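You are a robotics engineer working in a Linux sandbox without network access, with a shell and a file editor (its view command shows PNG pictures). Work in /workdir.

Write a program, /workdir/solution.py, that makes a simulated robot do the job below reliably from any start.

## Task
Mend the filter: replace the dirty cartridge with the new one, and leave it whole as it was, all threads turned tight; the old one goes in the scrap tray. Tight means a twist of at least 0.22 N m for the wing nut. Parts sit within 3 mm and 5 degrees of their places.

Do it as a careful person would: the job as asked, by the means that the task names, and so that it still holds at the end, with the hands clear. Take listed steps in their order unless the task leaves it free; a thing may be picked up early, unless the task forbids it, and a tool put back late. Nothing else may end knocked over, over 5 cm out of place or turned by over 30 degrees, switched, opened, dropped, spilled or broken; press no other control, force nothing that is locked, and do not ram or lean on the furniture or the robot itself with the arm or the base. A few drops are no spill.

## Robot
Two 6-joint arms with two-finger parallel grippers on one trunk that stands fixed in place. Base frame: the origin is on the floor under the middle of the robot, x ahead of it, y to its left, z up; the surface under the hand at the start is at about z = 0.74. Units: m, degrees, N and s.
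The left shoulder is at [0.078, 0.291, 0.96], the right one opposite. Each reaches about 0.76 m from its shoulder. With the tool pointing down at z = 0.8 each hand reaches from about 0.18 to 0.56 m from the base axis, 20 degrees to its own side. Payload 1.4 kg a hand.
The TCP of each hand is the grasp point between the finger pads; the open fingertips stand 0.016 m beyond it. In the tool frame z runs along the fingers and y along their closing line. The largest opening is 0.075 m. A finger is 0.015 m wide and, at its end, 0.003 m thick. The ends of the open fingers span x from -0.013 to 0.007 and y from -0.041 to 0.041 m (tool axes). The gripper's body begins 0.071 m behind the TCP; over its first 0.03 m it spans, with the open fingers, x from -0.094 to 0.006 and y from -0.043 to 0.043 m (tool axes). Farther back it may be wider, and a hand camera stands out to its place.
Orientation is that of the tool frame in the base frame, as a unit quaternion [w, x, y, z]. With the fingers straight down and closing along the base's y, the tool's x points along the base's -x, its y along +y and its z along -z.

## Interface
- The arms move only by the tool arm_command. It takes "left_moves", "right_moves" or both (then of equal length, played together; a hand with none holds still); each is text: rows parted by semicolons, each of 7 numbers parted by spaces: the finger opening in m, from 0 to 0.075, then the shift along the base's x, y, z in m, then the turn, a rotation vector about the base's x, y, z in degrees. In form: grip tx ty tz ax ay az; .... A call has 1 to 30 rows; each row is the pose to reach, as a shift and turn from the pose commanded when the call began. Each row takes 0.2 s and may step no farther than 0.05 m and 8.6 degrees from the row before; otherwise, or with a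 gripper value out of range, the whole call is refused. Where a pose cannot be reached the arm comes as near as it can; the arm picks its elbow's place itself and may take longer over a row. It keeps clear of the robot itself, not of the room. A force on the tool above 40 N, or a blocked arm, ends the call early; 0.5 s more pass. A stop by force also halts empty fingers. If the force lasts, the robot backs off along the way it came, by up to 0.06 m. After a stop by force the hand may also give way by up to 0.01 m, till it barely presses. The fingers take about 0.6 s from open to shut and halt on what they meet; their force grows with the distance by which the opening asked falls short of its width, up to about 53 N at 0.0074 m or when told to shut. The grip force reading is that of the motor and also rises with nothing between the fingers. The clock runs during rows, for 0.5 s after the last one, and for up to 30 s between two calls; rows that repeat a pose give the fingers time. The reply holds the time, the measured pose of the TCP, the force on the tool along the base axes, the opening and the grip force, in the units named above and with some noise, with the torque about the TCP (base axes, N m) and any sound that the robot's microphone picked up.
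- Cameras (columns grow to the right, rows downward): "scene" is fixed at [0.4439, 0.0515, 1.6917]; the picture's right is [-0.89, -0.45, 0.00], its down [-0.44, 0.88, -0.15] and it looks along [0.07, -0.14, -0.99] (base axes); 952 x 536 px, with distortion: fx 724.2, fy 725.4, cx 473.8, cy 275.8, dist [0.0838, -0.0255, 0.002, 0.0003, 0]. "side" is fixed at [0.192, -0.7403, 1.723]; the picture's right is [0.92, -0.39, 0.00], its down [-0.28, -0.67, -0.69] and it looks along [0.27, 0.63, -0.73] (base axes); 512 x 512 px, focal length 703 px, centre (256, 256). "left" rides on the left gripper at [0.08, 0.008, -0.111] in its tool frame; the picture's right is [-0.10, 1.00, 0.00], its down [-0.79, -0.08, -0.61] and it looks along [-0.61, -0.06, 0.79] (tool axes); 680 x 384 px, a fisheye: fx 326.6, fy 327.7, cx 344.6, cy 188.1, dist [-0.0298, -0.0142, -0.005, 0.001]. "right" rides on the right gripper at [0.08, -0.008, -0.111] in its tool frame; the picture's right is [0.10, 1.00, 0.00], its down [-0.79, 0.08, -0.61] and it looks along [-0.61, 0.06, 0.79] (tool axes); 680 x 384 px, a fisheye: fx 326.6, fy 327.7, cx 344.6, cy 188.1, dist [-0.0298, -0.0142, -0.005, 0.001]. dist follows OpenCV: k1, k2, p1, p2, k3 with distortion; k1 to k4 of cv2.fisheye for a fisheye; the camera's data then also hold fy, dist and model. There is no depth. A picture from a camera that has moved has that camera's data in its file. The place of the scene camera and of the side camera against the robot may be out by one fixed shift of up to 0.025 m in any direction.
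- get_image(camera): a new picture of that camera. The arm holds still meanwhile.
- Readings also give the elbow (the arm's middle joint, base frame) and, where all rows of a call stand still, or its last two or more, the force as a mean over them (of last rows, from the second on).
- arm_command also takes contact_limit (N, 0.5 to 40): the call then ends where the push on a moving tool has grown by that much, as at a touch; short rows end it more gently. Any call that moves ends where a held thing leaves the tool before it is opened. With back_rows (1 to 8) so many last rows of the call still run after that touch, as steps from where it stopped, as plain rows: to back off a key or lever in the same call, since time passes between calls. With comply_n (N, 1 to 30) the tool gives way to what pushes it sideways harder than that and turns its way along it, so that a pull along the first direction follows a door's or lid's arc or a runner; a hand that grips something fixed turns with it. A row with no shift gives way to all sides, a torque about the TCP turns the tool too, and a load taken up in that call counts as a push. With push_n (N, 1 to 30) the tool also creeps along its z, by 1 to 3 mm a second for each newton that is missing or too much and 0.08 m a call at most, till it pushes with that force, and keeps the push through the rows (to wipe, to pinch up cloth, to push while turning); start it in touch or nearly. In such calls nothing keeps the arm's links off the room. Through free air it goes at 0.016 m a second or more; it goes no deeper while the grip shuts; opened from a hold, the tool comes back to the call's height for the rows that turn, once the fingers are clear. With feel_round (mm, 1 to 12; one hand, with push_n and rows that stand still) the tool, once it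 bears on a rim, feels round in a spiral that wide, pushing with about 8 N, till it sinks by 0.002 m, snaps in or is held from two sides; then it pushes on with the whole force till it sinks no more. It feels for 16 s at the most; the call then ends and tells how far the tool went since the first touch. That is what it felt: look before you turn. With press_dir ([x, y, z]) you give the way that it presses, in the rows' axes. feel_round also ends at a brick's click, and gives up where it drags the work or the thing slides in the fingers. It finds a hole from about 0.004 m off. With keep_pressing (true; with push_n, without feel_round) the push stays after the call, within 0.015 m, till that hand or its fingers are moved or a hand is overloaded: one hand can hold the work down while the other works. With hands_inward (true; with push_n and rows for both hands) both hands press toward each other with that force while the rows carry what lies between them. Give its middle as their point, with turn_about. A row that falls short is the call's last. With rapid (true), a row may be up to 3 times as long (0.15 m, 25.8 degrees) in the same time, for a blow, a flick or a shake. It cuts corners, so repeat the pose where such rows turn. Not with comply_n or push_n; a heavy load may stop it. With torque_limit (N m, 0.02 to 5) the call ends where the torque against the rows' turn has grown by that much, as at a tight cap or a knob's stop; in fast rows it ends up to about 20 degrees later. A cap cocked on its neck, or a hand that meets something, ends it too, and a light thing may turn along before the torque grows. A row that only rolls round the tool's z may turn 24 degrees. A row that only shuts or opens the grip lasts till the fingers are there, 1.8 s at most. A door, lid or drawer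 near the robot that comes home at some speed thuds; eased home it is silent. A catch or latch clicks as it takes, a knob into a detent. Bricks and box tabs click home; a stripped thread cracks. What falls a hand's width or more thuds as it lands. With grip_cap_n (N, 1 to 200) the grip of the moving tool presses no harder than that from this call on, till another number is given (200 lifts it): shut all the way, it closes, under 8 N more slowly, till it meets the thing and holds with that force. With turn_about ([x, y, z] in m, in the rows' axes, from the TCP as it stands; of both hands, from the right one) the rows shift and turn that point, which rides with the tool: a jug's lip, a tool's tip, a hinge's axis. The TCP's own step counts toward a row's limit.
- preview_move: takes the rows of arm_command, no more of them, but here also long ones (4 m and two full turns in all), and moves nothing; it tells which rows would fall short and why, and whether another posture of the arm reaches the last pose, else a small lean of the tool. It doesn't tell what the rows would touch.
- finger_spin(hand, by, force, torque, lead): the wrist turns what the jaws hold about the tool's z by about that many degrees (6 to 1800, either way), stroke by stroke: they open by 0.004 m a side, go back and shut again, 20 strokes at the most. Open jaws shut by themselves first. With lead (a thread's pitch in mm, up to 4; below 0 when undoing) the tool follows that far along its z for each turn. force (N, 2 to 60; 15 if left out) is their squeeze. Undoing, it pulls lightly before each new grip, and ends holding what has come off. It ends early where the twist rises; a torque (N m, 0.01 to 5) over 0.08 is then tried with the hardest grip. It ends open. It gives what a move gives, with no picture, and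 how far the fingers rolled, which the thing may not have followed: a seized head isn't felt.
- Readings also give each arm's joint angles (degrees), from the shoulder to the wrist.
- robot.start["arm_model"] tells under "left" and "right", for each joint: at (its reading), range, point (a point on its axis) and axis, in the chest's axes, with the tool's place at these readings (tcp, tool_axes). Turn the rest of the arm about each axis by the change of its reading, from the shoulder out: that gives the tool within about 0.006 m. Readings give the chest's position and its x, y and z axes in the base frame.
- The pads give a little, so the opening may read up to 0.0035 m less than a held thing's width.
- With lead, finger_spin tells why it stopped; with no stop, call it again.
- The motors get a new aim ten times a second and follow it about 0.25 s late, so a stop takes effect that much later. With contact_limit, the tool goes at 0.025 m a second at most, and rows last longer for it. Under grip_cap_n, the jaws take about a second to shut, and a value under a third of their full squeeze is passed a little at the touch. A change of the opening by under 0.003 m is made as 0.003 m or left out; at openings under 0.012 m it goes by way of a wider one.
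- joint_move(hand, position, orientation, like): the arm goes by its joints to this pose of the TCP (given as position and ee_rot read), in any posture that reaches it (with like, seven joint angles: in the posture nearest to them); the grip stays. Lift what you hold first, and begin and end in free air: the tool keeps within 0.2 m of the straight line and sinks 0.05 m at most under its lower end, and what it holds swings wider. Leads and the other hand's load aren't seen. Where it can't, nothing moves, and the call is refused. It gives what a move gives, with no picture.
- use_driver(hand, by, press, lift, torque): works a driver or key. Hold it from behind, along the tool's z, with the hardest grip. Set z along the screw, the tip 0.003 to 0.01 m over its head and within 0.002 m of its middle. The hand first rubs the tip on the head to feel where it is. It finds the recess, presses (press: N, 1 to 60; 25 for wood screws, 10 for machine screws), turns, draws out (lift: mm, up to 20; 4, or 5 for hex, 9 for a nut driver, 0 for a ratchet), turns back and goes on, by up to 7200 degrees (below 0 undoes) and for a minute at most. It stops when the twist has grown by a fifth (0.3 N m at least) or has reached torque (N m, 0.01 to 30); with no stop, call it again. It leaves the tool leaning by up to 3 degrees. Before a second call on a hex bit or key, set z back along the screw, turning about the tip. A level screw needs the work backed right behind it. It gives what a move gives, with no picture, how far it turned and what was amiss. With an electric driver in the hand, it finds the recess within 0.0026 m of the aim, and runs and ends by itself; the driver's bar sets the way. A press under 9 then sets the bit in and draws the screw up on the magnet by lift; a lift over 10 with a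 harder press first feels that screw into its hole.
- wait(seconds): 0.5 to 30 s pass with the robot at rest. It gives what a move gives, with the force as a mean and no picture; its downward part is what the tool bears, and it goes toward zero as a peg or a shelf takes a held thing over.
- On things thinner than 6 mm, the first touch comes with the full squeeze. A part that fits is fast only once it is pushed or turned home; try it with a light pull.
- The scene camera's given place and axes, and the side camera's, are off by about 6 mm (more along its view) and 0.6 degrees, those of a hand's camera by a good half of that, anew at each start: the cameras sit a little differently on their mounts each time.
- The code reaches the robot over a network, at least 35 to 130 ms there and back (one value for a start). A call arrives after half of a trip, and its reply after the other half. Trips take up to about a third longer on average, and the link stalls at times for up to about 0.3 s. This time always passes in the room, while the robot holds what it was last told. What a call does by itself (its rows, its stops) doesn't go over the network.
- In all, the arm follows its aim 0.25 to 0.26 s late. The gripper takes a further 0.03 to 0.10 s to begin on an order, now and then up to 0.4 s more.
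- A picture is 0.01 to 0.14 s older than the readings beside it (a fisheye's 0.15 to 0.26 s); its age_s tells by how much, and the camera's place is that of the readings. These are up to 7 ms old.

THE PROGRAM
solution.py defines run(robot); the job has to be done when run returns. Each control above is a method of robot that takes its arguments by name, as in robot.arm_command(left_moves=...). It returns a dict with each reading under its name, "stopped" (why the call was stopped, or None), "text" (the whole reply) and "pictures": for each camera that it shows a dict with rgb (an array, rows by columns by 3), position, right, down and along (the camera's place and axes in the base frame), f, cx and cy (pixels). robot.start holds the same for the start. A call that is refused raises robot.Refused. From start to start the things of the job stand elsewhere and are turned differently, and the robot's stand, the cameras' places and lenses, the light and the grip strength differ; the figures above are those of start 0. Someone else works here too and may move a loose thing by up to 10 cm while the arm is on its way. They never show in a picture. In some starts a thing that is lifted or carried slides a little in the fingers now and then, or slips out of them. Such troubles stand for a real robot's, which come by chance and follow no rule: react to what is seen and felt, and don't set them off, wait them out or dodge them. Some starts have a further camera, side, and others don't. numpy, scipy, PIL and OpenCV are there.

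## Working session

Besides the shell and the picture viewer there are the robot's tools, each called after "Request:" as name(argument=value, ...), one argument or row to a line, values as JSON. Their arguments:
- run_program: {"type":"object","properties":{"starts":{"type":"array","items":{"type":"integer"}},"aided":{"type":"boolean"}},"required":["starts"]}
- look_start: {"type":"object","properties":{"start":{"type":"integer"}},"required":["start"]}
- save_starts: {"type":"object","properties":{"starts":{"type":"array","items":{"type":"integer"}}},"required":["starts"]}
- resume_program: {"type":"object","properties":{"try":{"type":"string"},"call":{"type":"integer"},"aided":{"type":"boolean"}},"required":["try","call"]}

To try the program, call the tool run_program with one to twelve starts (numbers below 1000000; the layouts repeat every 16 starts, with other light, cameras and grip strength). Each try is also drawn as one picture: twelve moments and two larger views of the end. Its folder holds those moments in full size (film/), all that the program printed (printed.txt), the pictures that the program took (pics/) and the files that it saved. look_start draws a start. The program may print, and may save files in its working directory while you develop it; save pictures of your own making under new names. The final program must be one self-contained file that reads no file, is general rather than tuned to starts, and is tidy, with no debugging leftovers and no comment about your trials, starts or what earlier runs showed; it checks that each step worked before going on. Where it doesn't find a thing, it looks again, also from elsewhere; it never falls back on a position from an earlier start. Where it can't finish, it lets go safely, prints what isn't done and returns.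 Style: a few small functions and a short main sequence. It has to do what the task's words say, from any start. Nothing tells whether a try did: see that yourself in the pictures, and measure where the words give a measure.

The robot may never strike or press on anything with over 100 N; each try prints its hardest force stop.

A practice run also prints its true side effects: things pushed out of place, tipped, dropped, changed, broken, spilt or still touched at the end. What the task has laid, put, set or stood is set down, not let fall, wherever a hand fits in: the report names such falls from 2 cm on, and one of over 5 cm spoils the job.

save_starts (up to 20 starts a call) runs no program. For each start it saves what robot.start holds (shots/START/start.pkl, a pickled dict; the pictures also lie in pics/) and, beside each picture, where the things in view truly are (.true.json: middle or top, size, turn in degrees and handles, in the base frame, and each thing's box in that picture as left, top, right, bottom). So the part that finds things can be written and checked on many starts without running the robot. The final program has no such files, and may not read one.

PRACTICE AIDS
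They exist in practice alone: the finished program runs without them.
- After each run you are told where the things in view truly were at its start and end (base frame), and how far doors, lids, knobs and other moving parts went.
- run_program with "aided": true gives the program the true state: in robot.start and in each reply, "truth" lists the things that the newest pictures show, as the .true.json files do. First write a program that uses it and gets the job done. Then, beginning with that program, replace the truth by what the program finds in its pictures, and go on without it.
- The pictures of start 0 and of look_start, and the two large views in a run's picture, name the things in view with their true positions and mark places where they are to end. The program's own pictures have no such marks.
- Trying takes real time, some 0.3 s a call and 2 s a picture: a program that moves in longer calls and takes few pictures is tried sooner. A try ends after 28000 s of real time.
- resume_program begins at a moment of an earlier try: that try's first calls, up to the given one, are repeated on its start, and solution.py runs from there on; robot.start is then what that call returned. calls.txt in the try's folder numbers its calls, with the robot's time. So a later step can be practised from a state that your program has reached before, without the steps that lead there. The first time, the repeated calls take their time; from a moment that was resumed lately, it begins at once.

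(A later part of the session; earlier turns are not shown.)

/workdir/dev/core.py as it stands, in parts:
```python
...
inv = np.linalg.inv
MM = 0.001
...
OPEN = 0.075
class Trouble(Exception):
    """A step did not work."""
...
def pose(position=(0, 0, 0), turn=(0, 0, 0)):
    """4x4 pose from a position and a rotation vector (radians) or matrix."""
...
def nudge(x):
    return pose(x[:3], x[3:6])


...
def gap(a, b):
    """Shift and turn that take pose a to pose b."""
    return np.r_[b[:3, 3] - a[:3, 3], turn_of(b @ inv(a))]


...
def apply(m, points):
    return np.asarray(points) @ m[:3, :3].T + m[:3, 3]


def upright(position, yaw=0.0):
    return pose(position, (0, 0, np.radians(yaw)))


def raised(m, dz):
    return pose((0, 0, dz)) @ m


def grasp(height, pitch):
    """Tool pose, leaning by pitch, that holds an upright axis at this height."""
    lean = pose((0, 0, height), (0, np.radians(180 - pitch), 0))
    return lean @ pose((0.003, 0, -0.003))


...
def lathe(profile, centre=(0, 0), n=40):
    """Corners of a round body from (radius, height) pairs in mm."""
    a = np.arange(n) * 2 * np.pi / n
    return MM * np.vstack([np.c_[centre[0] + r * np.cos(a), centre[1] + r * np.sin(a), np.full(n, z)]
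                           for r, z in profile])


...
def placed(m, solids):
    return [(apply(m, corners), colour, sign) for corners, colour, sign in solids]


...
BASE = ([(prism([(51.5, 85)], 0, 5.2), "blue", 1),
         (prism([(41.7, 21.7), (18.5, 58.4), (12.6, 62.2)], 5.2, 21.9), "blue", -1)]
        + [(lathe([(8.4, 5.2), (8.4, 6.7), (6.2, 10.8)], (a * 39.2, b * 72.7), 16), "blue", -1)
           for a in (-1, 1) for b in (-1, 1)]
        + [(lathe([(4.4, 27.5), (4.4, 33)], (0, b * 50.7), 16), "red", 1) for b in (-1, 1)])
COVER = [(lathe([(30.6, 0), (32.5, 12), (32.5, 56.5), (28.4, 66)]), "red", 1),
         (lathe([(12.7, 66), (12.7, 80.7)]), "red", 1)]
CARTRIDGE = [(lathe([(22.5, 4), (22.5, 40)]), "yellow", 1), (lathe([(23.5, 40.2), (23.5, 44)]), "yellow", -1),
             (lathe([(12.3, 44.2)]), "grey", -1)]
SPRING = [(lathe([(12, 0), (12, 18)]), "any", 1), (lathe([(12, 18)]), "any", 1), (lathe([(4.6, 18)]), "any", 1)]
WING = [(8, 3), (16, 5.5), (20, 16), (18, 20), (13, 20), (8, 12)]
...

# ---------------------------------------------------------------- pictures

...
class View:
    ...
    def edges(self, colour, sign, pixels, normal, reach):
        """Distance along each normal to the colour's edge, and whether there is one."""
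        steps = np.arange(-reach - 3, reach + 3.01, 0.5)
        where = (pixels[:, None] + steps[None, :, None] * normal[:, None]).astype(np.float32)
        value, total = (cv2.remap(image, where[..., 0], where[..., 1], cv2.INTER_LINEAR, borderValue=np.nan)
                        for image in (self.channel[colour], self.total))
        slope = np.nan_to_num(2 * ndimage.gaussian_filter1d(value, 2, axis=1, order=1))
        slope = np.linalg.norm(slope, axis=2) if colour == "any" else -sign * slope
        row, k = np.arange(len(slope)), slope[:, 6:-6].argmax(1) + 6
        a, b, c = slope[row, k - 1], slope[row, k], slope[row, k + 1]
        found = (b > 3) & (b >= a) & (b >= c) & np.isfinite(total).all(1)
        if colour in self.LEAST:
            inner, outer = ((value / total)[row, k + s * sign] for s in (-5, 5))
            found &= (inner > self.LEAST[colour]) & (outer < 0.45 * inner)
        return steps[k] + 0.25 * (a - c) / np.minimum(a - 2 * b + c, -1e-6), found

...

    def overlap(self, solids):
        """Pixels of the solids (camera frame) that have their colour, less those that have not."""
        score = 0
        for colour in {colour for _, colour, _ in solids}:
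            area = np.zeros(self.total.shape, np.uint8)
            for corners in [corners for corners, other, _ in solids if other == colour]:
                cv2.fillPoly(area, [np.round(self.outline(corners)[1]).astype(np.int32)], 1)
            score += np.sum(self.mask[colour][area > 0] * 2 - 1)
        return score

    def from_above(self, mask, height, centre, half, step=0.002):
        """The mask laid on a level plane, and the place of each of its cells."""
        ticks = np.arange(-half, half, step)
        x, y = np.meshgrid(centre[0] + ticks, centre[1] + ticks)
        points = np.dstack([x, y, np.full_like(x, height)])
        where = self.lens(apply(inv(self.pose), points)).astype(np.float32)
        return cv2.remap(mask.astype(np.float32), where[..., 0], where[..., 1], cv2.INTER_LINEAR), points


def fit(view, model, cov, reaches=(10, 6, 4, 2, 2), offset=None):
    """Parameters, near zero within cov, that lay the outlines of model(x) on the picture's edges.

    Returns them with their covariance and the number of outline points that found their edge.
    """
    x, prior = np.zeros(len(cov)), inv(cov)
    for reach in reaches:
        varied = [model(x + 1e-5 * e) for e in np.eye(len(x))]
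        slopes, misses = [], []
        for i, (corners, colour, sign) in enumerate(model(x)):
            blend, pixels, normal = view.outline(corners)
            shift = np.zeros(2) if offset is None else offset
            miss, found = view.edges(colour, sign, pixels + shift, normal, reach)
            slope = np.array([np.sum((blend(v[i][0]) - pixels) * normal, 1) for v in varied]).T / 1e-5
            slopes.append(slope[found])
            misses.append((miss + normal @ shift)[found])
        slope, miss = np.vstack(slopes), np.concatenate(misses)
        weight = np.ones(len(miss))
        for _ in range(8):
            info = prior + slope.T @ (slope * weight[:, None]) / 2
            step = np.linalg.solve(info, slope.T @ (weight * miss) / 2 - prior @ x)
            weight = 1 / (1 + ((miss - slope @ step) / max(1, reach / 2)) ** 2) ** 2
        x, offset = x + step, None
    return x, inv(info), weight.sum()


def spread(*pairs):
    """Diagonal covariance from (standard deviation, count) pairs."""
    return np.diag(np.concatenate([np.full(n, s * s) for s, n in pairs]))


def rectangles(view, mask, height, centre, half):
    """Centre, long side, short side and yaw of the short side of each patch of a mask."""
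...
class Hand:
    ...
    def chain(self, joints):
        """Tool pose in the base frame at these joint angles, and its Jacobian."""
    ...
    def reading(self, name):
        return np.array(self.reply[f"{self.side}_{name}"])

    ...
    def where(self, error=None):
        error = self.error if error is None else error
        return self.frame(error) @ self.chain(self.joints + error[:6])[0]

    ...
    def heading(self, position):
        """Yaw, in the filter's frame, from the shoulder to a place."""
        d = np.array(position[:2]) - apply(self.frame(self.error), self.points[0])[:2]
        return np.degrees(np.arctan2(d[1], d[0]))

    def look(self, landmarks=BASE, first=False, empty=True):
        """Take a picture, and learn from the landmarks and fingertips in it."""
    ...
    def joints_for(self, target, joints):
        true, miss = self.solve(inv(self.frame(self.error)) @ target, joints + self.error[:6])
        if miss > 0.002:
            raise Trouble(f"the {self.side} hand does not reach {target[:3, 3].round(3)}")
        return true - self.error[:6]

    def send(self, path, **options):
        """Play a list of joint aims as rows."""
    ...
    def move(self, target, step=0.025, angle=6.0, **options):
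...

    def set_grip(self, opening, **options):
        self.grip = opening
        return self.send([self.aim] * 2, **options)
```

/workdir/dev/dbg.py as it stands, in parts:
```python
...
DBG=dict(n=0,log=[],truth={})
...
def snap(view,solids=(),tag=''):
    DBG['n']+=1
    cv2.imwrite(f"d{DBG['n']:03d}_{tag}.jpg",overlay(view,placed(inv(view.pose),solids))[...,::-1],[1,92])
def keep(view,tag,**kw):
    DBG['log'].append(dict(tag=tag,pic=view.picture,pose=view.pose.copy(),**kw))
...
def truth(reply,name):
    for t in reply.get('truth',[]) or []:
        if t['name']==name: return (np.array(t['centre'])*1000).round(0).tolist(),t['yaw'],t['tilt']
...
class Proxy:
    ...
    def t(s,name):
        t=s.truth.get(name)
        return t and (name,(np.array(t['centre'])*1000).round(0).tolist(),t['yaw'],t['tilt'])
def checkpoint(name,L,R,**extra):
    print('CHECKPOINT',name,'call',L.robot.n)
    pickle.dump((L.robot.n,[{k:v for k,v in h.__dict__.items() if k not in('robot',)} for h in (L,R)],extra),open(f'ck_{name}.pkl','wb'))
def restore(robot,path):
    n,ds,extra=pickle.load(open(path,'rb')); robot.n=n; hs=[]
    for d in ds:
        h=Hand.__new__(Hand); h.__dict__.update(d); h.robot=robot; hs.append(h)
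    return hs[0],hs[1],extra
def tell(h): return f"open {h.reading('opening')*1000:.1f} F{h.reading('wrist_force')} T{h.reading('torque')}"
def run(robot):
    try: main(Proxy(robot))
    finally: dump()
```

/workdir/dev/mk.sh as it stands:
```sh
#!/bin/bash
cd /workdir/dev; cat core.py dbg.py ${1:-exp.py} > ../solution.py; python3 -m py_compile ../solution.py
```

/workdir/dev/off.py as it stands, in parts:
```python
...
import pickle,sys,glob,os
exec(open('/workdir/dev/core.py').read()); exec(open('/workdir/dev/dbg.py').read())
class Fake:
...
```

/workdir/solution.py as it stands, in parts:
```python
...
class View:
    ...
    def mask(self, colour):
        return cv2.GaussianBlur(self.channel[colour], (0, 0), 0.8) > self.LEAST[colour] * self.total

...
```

View /tmp/m.jpg

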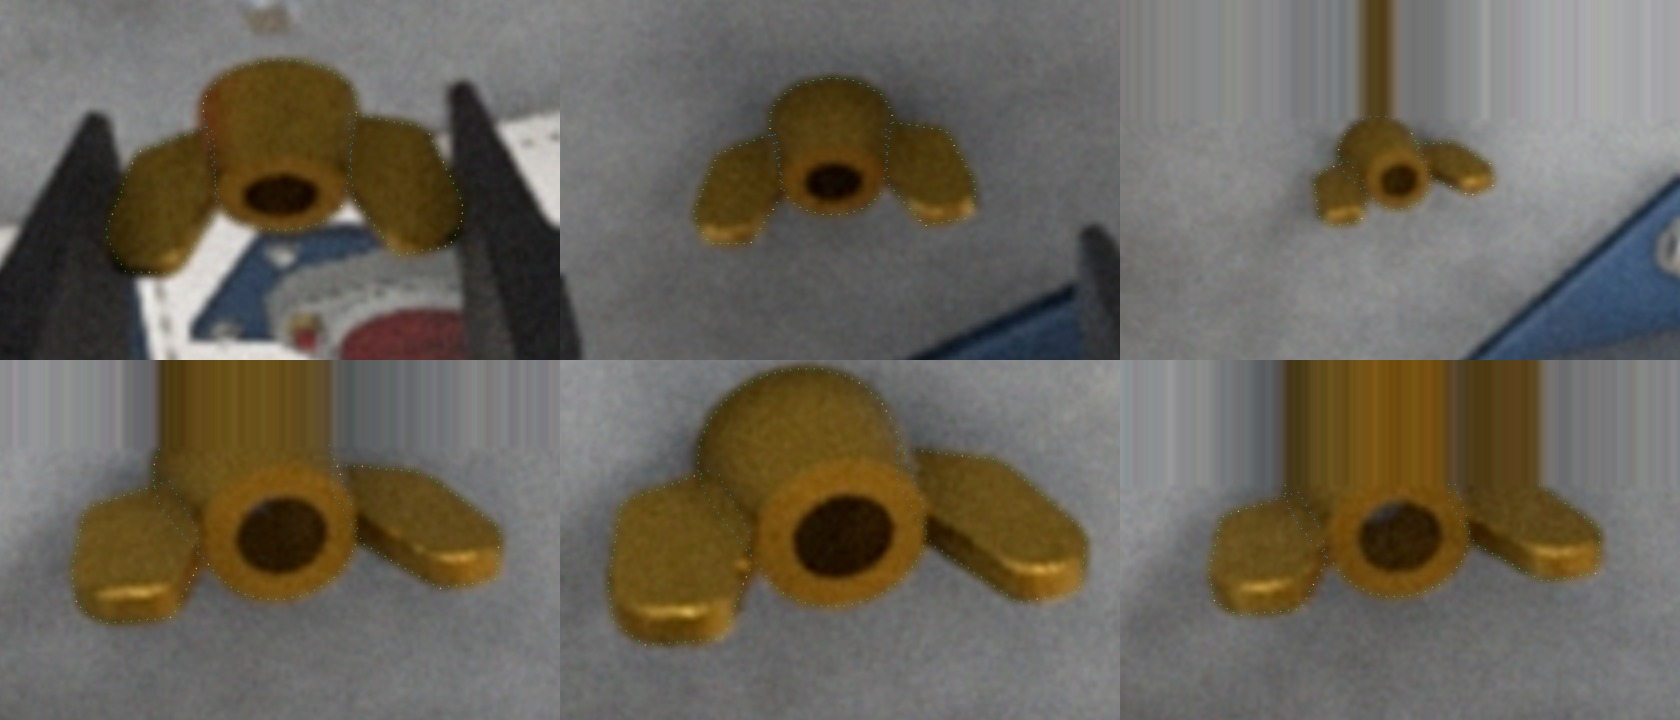

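```bash
cd /workdir/dev; python3 - <<'E'
s=open('core.py').read()
a=s.index('SPRING = ['); b=s.index('# ---------------------------------------------------------------- pictures')
s=s[:a]+'''SPRING = [(lathe(profile), "any", 1) for profile in ([(11.7, -0.3), (11.9, 18)], [(11.9, 18)], [(4.4, 17.8)])]
WING = [(8, 2.8), (16.6, 5.7), (19.8, 16.1), (18, 19.4), (12.2, 20), (7.8, 12.1)]
NUT = ([(lathe([(9.1, 0), (7.2, 12.1)], n=24), "yellow", 1), (lathe([(4.3, 12.1)], n=24), "grey", -1)]
       + [(MM * np.array([[x, s * y, z] for y, z in WING for x in (-1.8, 1.8)]), "yellow", 1) for s in (-1, 1)])


'''+s[b:]
# drop overlap, add match
a=s.index('    def overlap(self'); b=s.index('    def from_above(')
s=s[:a]+s[b:]
s=s.replace('''        steps = np.arange(-reach - 3''','''        reach = min(reach, 3) if colour == "any" else reach
        steps = np.arange(-reach - 3''')
s=s.replace('''    Returns them with their covariance and the number of outline points that found their edge.''','''    Returns them with their covariance and the share of the outline that found its edge.''')
s=s.replace('''        slopes, misses = [], []
''','''        slopes, misses, points = [], [], 0
''').replace('''            slopes.append(slope[found])
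''','''            points += len(found)
            slopes.append(slope[found])
''').replace('return x, inv(info), weight.sum()','return x, inv(info), weight.sum() / points')
s=s.replace('''def spread(''','''def match(view, solids, guesses, cov):
    """The pose near one of the guesses that fits the picture best, and the share of outline that agrees."""
    def attempt(guess):
        x, _, share = fit(view, lambda x: placed(inv(view.pose) @ guess @ nudge(x), solids), cov, (8, 4, 2, 2))
        return guess @ nudge(x), share

    return max(map(attempt, guesses), key=lambda result: result[1], default=(None, 0))


def spread(''')
s=s.replace('''    def set_grip(''','''    def lower(self, target, steer=0.0):
        """Sink to the target, steering till it is `steer` below; end where something bears the hand."""
        self.move(raised(target, gap(target, self.where())[2] - 0.006))
        stalled = 0
        while stalled < 0.006 and (left := gap(target, self.where())[2]) > 0.0007:
            step = min(np.clip(abs(left - steer) / 3, 0.002, 0.005), left + 0.0005)
            goal = raised(target, left - step) if left > steer else raised(self.where(), -step)
            if self.send([self.aim + 0.8 * (self.joints_for(goal, self.joints) - self.joints)] * 2):
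                break
            stalled = stalled + step if left - gap(target, self.where())[2] < 0.2 * step else 0
            TRACE(self, target, stalled)

    def set_grip(''')
open('core.py','w').write(s)
E
cat >> dbg.py <<'E'
def TRACE(h,target,stalled):
    if DBG.get('trace'):
        g=gap(target,h.where()); print('      lower',g[:3]*1000,np.degrees(g[3:]),'lag %.1f'%(1000*gap(h.chain(h.aim)[0],h.chain(h.joints)[0])[2]),'st %.1f'%(stalled*1000),tell(h))
E
cat > job.py <<'E'


# ---------------------------------------------------------------- parts

STUD_TIP = 0.126
CLEAR = 0.142


class Part:
    """Sizes in mm: seat and entry are the heights of its foot when fitted and when it first needs guiding."""

    def __init__(self, name, solids, width, height, hold, seat, entry, pitch=28, yaws=(0,)):
        self.name, self.solids, self.pitch, self.yaws = name, solids, pitch, yaws
        self.width, self.height, self.hold, self.seat, self.entry = MM * np.array([width, height, hold, seat, entry])
        self.at, self.in_hand = upright((0, 0, self.seat)), None


def yaw_of(m):
    """Yaw of a part or a tool, by its y axis."""
    return np.degrees(np.arctan2(-m[0, 1], m[1, 1]))


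def stand_off(hand, place, height, pitch, turn=0.0):
    """Tool pose from which the hand's camera has a clear view of a place."""
    tool = grasp(height, pitch)
    x, _, z = (tool @ hand.seat)[:3, 3]
    back = x + (z - place[2]) * np.tan(np.radians(pitch + 22))
    return upright((*place[:2], 0), hand.heading(place) + turn) @ pose((-back, 0, 0)) @ tool


def travel(hand, target, below=0.02):
    """Go over everything to the target, with this much hanging below the grasp point."""
    here = hand.where()
    stops = [raised(m, max(CLEAR + below - m[2, 3], 0)) for m in (here, target)]
    for stop in (stops if np.linalg.norm(gap(here, target)[:2]) > 0.02 else []) + [target]:
        if np.linalg.norm(gap(hand.where(), stop)) > 0.004 and hand.move(stop):
            raise Trouble(f"the {hand.side} hand was stopped on its way")


def spot(view, part, near, half):
    """Where the part stands on the table in this picture, or None."""
    colour = part.solids[0][1]
    ticks = np.arange(-2, 3) * part.width / 8
    guesses = [upright((x + dx, y + dy, 0), yaw)
               for (x, y), long, short, _ in rectangles(view, view.mask[colour], part.height / 2, near, half)
               if 0.6 * part.width < long < 1.5 * part.width + 2 * part.height and short < 1.5 * part.width + 0.01
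               for dx in ticks for dy in ticks for yaw in part.yaws]
    found, share = match(view, part.solids, guesses, spread((0.008, 2), (0.0005, 1), (0.005, 2), (0.3, 1)))
    NOTE('spot', part, view, found, share, len(guesses))
    return found if share > 0.35 else None


def check_hold(hand, part):
    """See how the part lies in the fingers now."""
    if abs(hand.reading("opening") - part.width) > 0.004:
        raise Trouble(f"the {part.name} is not in the fingers")
    view = hand.look(empty=False)
    guesses = [raised(hand.where(), dz) @ pose((dx, 0, 0), (0, tilt, 0))
               for dz in (-0.006, -0.003, 0, 0.002) for dx in (-0.002, 0, 0.002) for tilt in (-0.15, 0, 0.15)]
    cov = np.diag(np.square([0.002, 0.0007, 0.002, 0.02, 0.08, 0.03]))
    tool, share = match(view, placed(part.in_hand, part.solids), guesses, cov)
    NOTE('hold', part, view, tool @ part.in_hand, share, gap(hand.where(), tool))
    if share > 0.3:
        part.in_hand = inv(hand.where()) @ tool @ part.in_hand
    return view


def grip_pose(hand, part):
    yaw = hand.heading(part.at[:3, 3])
    if len(part.yaws) > 1:
        yaw += (yaw_of(part.at) - yaw + 90) % 180 - 90
    return upright(part.at[:3, 3], yaw) @ grasp(part.hold, part.pitch)


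def pick(hand, part):
    hand.set_grip(min(part.width + 0.03, OPEN))
    place = part.at[:3, 3]
    travel(hand, stand_off(hand, place, 0.18, 15))
    part.at = spot(hand.look(), part, place, 0.15)
    travel(hand, raised(grip_pose(hand, part), part.height - part.hold + 0.035))
    part.at = spot(hand.look(), part, part.at[:3, 3], 0.06)
    hand.lower(grip_pose(hand, part))
    part.in_hand = inv(hand.where()) @ upright(part.at[:3, 3], yaw_of(hand.where()))
    hand.set_grip(0, grip_cap_n=40)
    print('gripped', tell(hand))
    hand.move(raised(hand.where(), 0.02))
    check_hold(hand, part)


def let_go(hand, part):
    hand.send([hand.joints] * 2)
    part.at = hand.where() @ part.in_hand
    hand.set_grip(min(part.width + 0.02, OPEN))
    hand.move(raised(hand.where(), part.height - part.hold + 0.03))


def put_on_stud(hand, part, yaw):
    def tool(foot, miss=(0, 0)):
        return upright((*miss, foot), yaw) @ inv(part.in_hand)

    travel(hand, tool(CLEAR + 0.005), part.hold)
    check_hold(hand, part)
    if part.entry < 0.1:
        hand.lower(tool(part.entry + 0.02))
        check_hold(hand, part)
    hand.lower(tool(part.seat - 0.005), part.entry - part.seat + 0.006)
    print('foot at', (hand.where() @ part.in_hand)[:3, 3] * 1000)
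    check_hold(hand, part)
E
cat >> dbg.py <<'E'
TRUE={'cartridge':'new cartridge','new cartridge':'new cartridge','spring':'filter spring','cover':'finned filter cover','wing nut':'wing nut','dirty cartridge':'dirty cartridge'}
def NOTE(tag,part,view,at,share,extra=None):
    robot=DBG['robot']; t=robot.truth.get(TRUE[part.name]); err=''
    if t and at is not None:
        c=apply(at,[0,0,part.height/2])+DBG.get('origin',[0.5,0.05,0.74]); err=f"err {(c-t['centre'])*1000} tilt {np.degrees(np.arccos(min(at[2,2],1))):.1f}/{t['tilt']}"
    if isinstance(extra,np.ndarray): extra=np.r_[extra[:3]*1000,np.degrees(extra[3:])]
    print(f'  [{robot.n}]',tag,part.name,None if at is None else at[:3,3]*1000,f'share {share:.2f} marks {getattr(view,"support",0):.2f}',err,extra)
    snap(view,BASE+(placed(at,part.solids) if at is not None else []),f'{tag}_{part.name.split()[-1]}'); keep(view,tag,name=part.name,at=at,truth=dict(robot.truth))
E
sed -i 's/    try: main(Proxy(robot))/    DBG["robot"]=Proxy(robot)\n    try: main(DBG["robot"])/' dbg.py
sed -i 's/cat core.py dbg.py/cat core.py job.py dbg.py/' mk.sh
sed -i "s#exec(open('/workdir/dev/core.py').read()); #exec(open('/workdir/dev/core.py').read()); exec(open('/workdir/dev/job.py').read()); #" off.py
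cat > exp.py <<'E'
def main(robot):
    L,R,ex=restore(robot,'/workdir/runs/010_start0/ck_bare.pkl'); DBG['trace']=1
    new=Part('new cartridge',CARTRIDGE,45.9,44,32,30,37); spring=Part('spring',SPRING,22.9,18,20,74,126); cover=Part('cover',COVER,64.4,81,53,30,66)
    nut=Part('wing nut',NUT,38.8,20,19,111,126,22,range(0,180,30))
    new.at=upright((0,0.18,0)); spring.at=upright((-0.1,-0.045,0)); cover.at=upright((-0.19,-0.08,0)); nut.at=upright((-0.115,0.03,0))
    y0=L.heading((0,0))
    for p in (new,spring,cover):
        pick(L,p); put_on_stud(L,p,y0); let_go(L,p); L.look(); print(robot.t(TRUE[p.name]))
        checkpoint(p.name.split()[-1],L,R)
    pick(L,nut); put_on_stud(L,nut,y0+50)
    checkpoint('nut',L,R,in_hand=nut.in_hand)
E
./mk.sh
```

```text
(no output)
```

Request:
resume_program(
  try="runs/010_start0",
  call=420,
  aided=true,
)

```text
start 0: the program ran to its end; ended at 910 s after 266 calls; force stops 0; side effects: of nut is still touched; picture: runs/011_start0/film.png
truly, at the start (base frame, m): new cartridge middle [0.562, 0.168, 0.762], turned -121.0 degrees; finned filter cover middle [0.5, 0.05, 0.81], turned -90.0 degrees; wing nut middle [0.5, 0.05, 0.861], turned -90.0 degrees; scrap top [0.55, -0.18, 0.744], turned -90.0 degrees; front sprocket middle [0.28, 0.17, 0.748], turned -78.0 degrees; smallest silver gear middle [0.34, 0.29, 0.749], turned -94.0 degrees; scrap tray middle [0.55, -0.18, 0.756], turned -90.0 degrees
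truly, at the end (base frame, m): new cartridge middle [0.5, 0.05, 0.792], turned -133.0 degrees; finned filter cover middle [0.5, 0.05, 0.81], turned -90.0 degrees; wing nut middle [0.5, 0.05, 0.868], turned 109.0 degrees; dirty cartridge middle [0.543, -0.18, 0.766], turned -114.0 degrees; scrap top [0.55, -0.18, 0.744], turned -90.0 degrees; scrap tray middle [0.55, -0.18, 0.756], turned -90.0 degrees; front sprocket middle [0.28, 0.17, 0.748], turned -78.0 degrees; leaflet middle [0.798, 0.068, 0.873], turned -76.0 degrees; smallest silver gear middle [0.34, 0.29, 0.749], turned -94.0 degrees
8 F[-0.3  1.3  0. ] T[-0.04  0.02 -0.01]
gripped open 38.5 F[ 4.  -3.   0.5] T[ 0.01  0.16 -0.11]
  [663] hold wing nut [-116.61   34.8    14.61] share 0.57 marks 0.32 err [-2.46  1.69 -2.39] tilt 1.0/1 [ 0.07 -0.75 -1.01  0.04  0.29 -0.22]
  [667] hold wing nut [ -0.34  -3.19 151.97] share 0.54 marks 0.25 err [ 0.7   0.91 -0.03] tilt 0.6/1 [ 0.7   0.1  -0.32  0.11  0.28  0.11]
      lower [-0.3   0.13 32.46] [ 0.18  0.14 -0.09] lag -3.8 st 0.0 open 38.5 F[ 6.7 -5.1  1.5] T[ 0.02  0.07 -0.01]
      lower [ 0.01  0.81 30.98] [ 0.07 -0.13  0.12] lag -2.2 st 0.0 open 38.5 F[ 3.7 -2.5  0.6] T[ 0.02  0.04 -0.03]
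      lower [-0.08  0.04 29.36] [-0.06 -0.16  0.21] lag -1.1 st 0.0 open 38.5 F[ 0.3 -1.  -1.1] T[ 0.    0.   -0.03]
      lower [ 0.9   0.4  28.73] [-0.18 -0.17  0.19] lag 0.6 st 0.0 open 38.5 F[ 9.7 -6.7  1.1] T[0.08 0.03 0.08]
      lower [-0.29  0.34 28.88] [-0.06 -0.04  0.11] lag 2.8 st 2.6 open 38.5 F[-2.9  1.3 -0.6] T[0.01 0.02 0.03]
      lower [ 0.2   0.12 28.06] [-0.19 -0.06  0.2 ] lag 4.1 st 0.0 open 38.5 F[ 6.3 -5.2  1.9] T[0.04 0.06 0.04]
      lower [ 0.14 -0.52 23.46] [-0.   -0.14 -0.12] lag 1.4 st 0.0 open 38.5 F[-4.3  3.6 -2. ] T[ 0.02 -0.05  0.02]
      lower [ 0.43 -0.04 23.56] [-0.01 -0.14 -0.12] lag 3.2 st 2.0 open 38.5 F[-0.9  0.2  0.2] T[ 0.02 -0.03  0.03]
      lower [ 0.13 -0.02 22.26] [-0.   -0.14 -0.12] lag 3.5 st 0.0 open 38.5 F[ 1.2 -1.6 -0.5] T[0.02 0.02 0.01]
      lower [ 0.23 -0.52 22.13] [-0.1  -0.15 -0.25] lag 5.0 st 2.0 open 38.5 F[ 0.9 -0.7  0. ] T[0.   0.02 0.  ]
      lower [ 0.72  0.86 19.07] [0.14 0.11 0.15] lag 3.5 st 0.0 open 38.5 F[ 6.1 -5.3  0. ] T[0.06 0.08 0.05]
      lower [ 0.34  0.31 17.49] [0.26 0.12 0.17] lag 3.5 st 0.0 open 38.5 F[ 0.2 -0.2  0.9] T[0.04 0.02 0.01]
      lower [-0.16  0.63 15.2 ] [0.28 0.15 0.04] lag 2.8 st 0.0 open 38.5 F[ 0.7 -1.6  0.8] T[ 0.04  0.   -0.01]
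      lower [ 0.75 -0.08 15.04] [ 0.17 -0.01  0.15] lag 4.3 st 2.0 open 38.5 F[-0.3 -0.4 -0.1] T[0.05 0.01 0.  ]
      lower [ 0.45  0.93 11.67] [0.27 0.01 0.16] lag 2.5 st 0.0 open 38.5 F[ 0.6 -0.7  0.6] T[0.01 0.   0.01]
      lower [ 0.46  0.74 11.67] [0.28 0.01 0.16] lag 5.0 st 3.1 open 38.5 F[ 3.1 -1.7  2.6] T[0.04 0.03 0.  ]
      lower [ 0.46  0.15 11.14] [ 0.17 -0.01  0.15] lag 7.0 st 6.2 open 38.5 F[ 4.6 -3.7  3.9] T[0.07 0.07 0.03]
foot at [  0.46   0.22 117.15]
  [686] hold wing nut [  0.45   0.97 118.01] share 0.49 marks 0.31 err [0.4  0.92 0.01] tilt 0.4/0 [ 0.26  0.05 -0.5  -0.01 -0.31  0.05]
CHECKPOINT nut call 686
```

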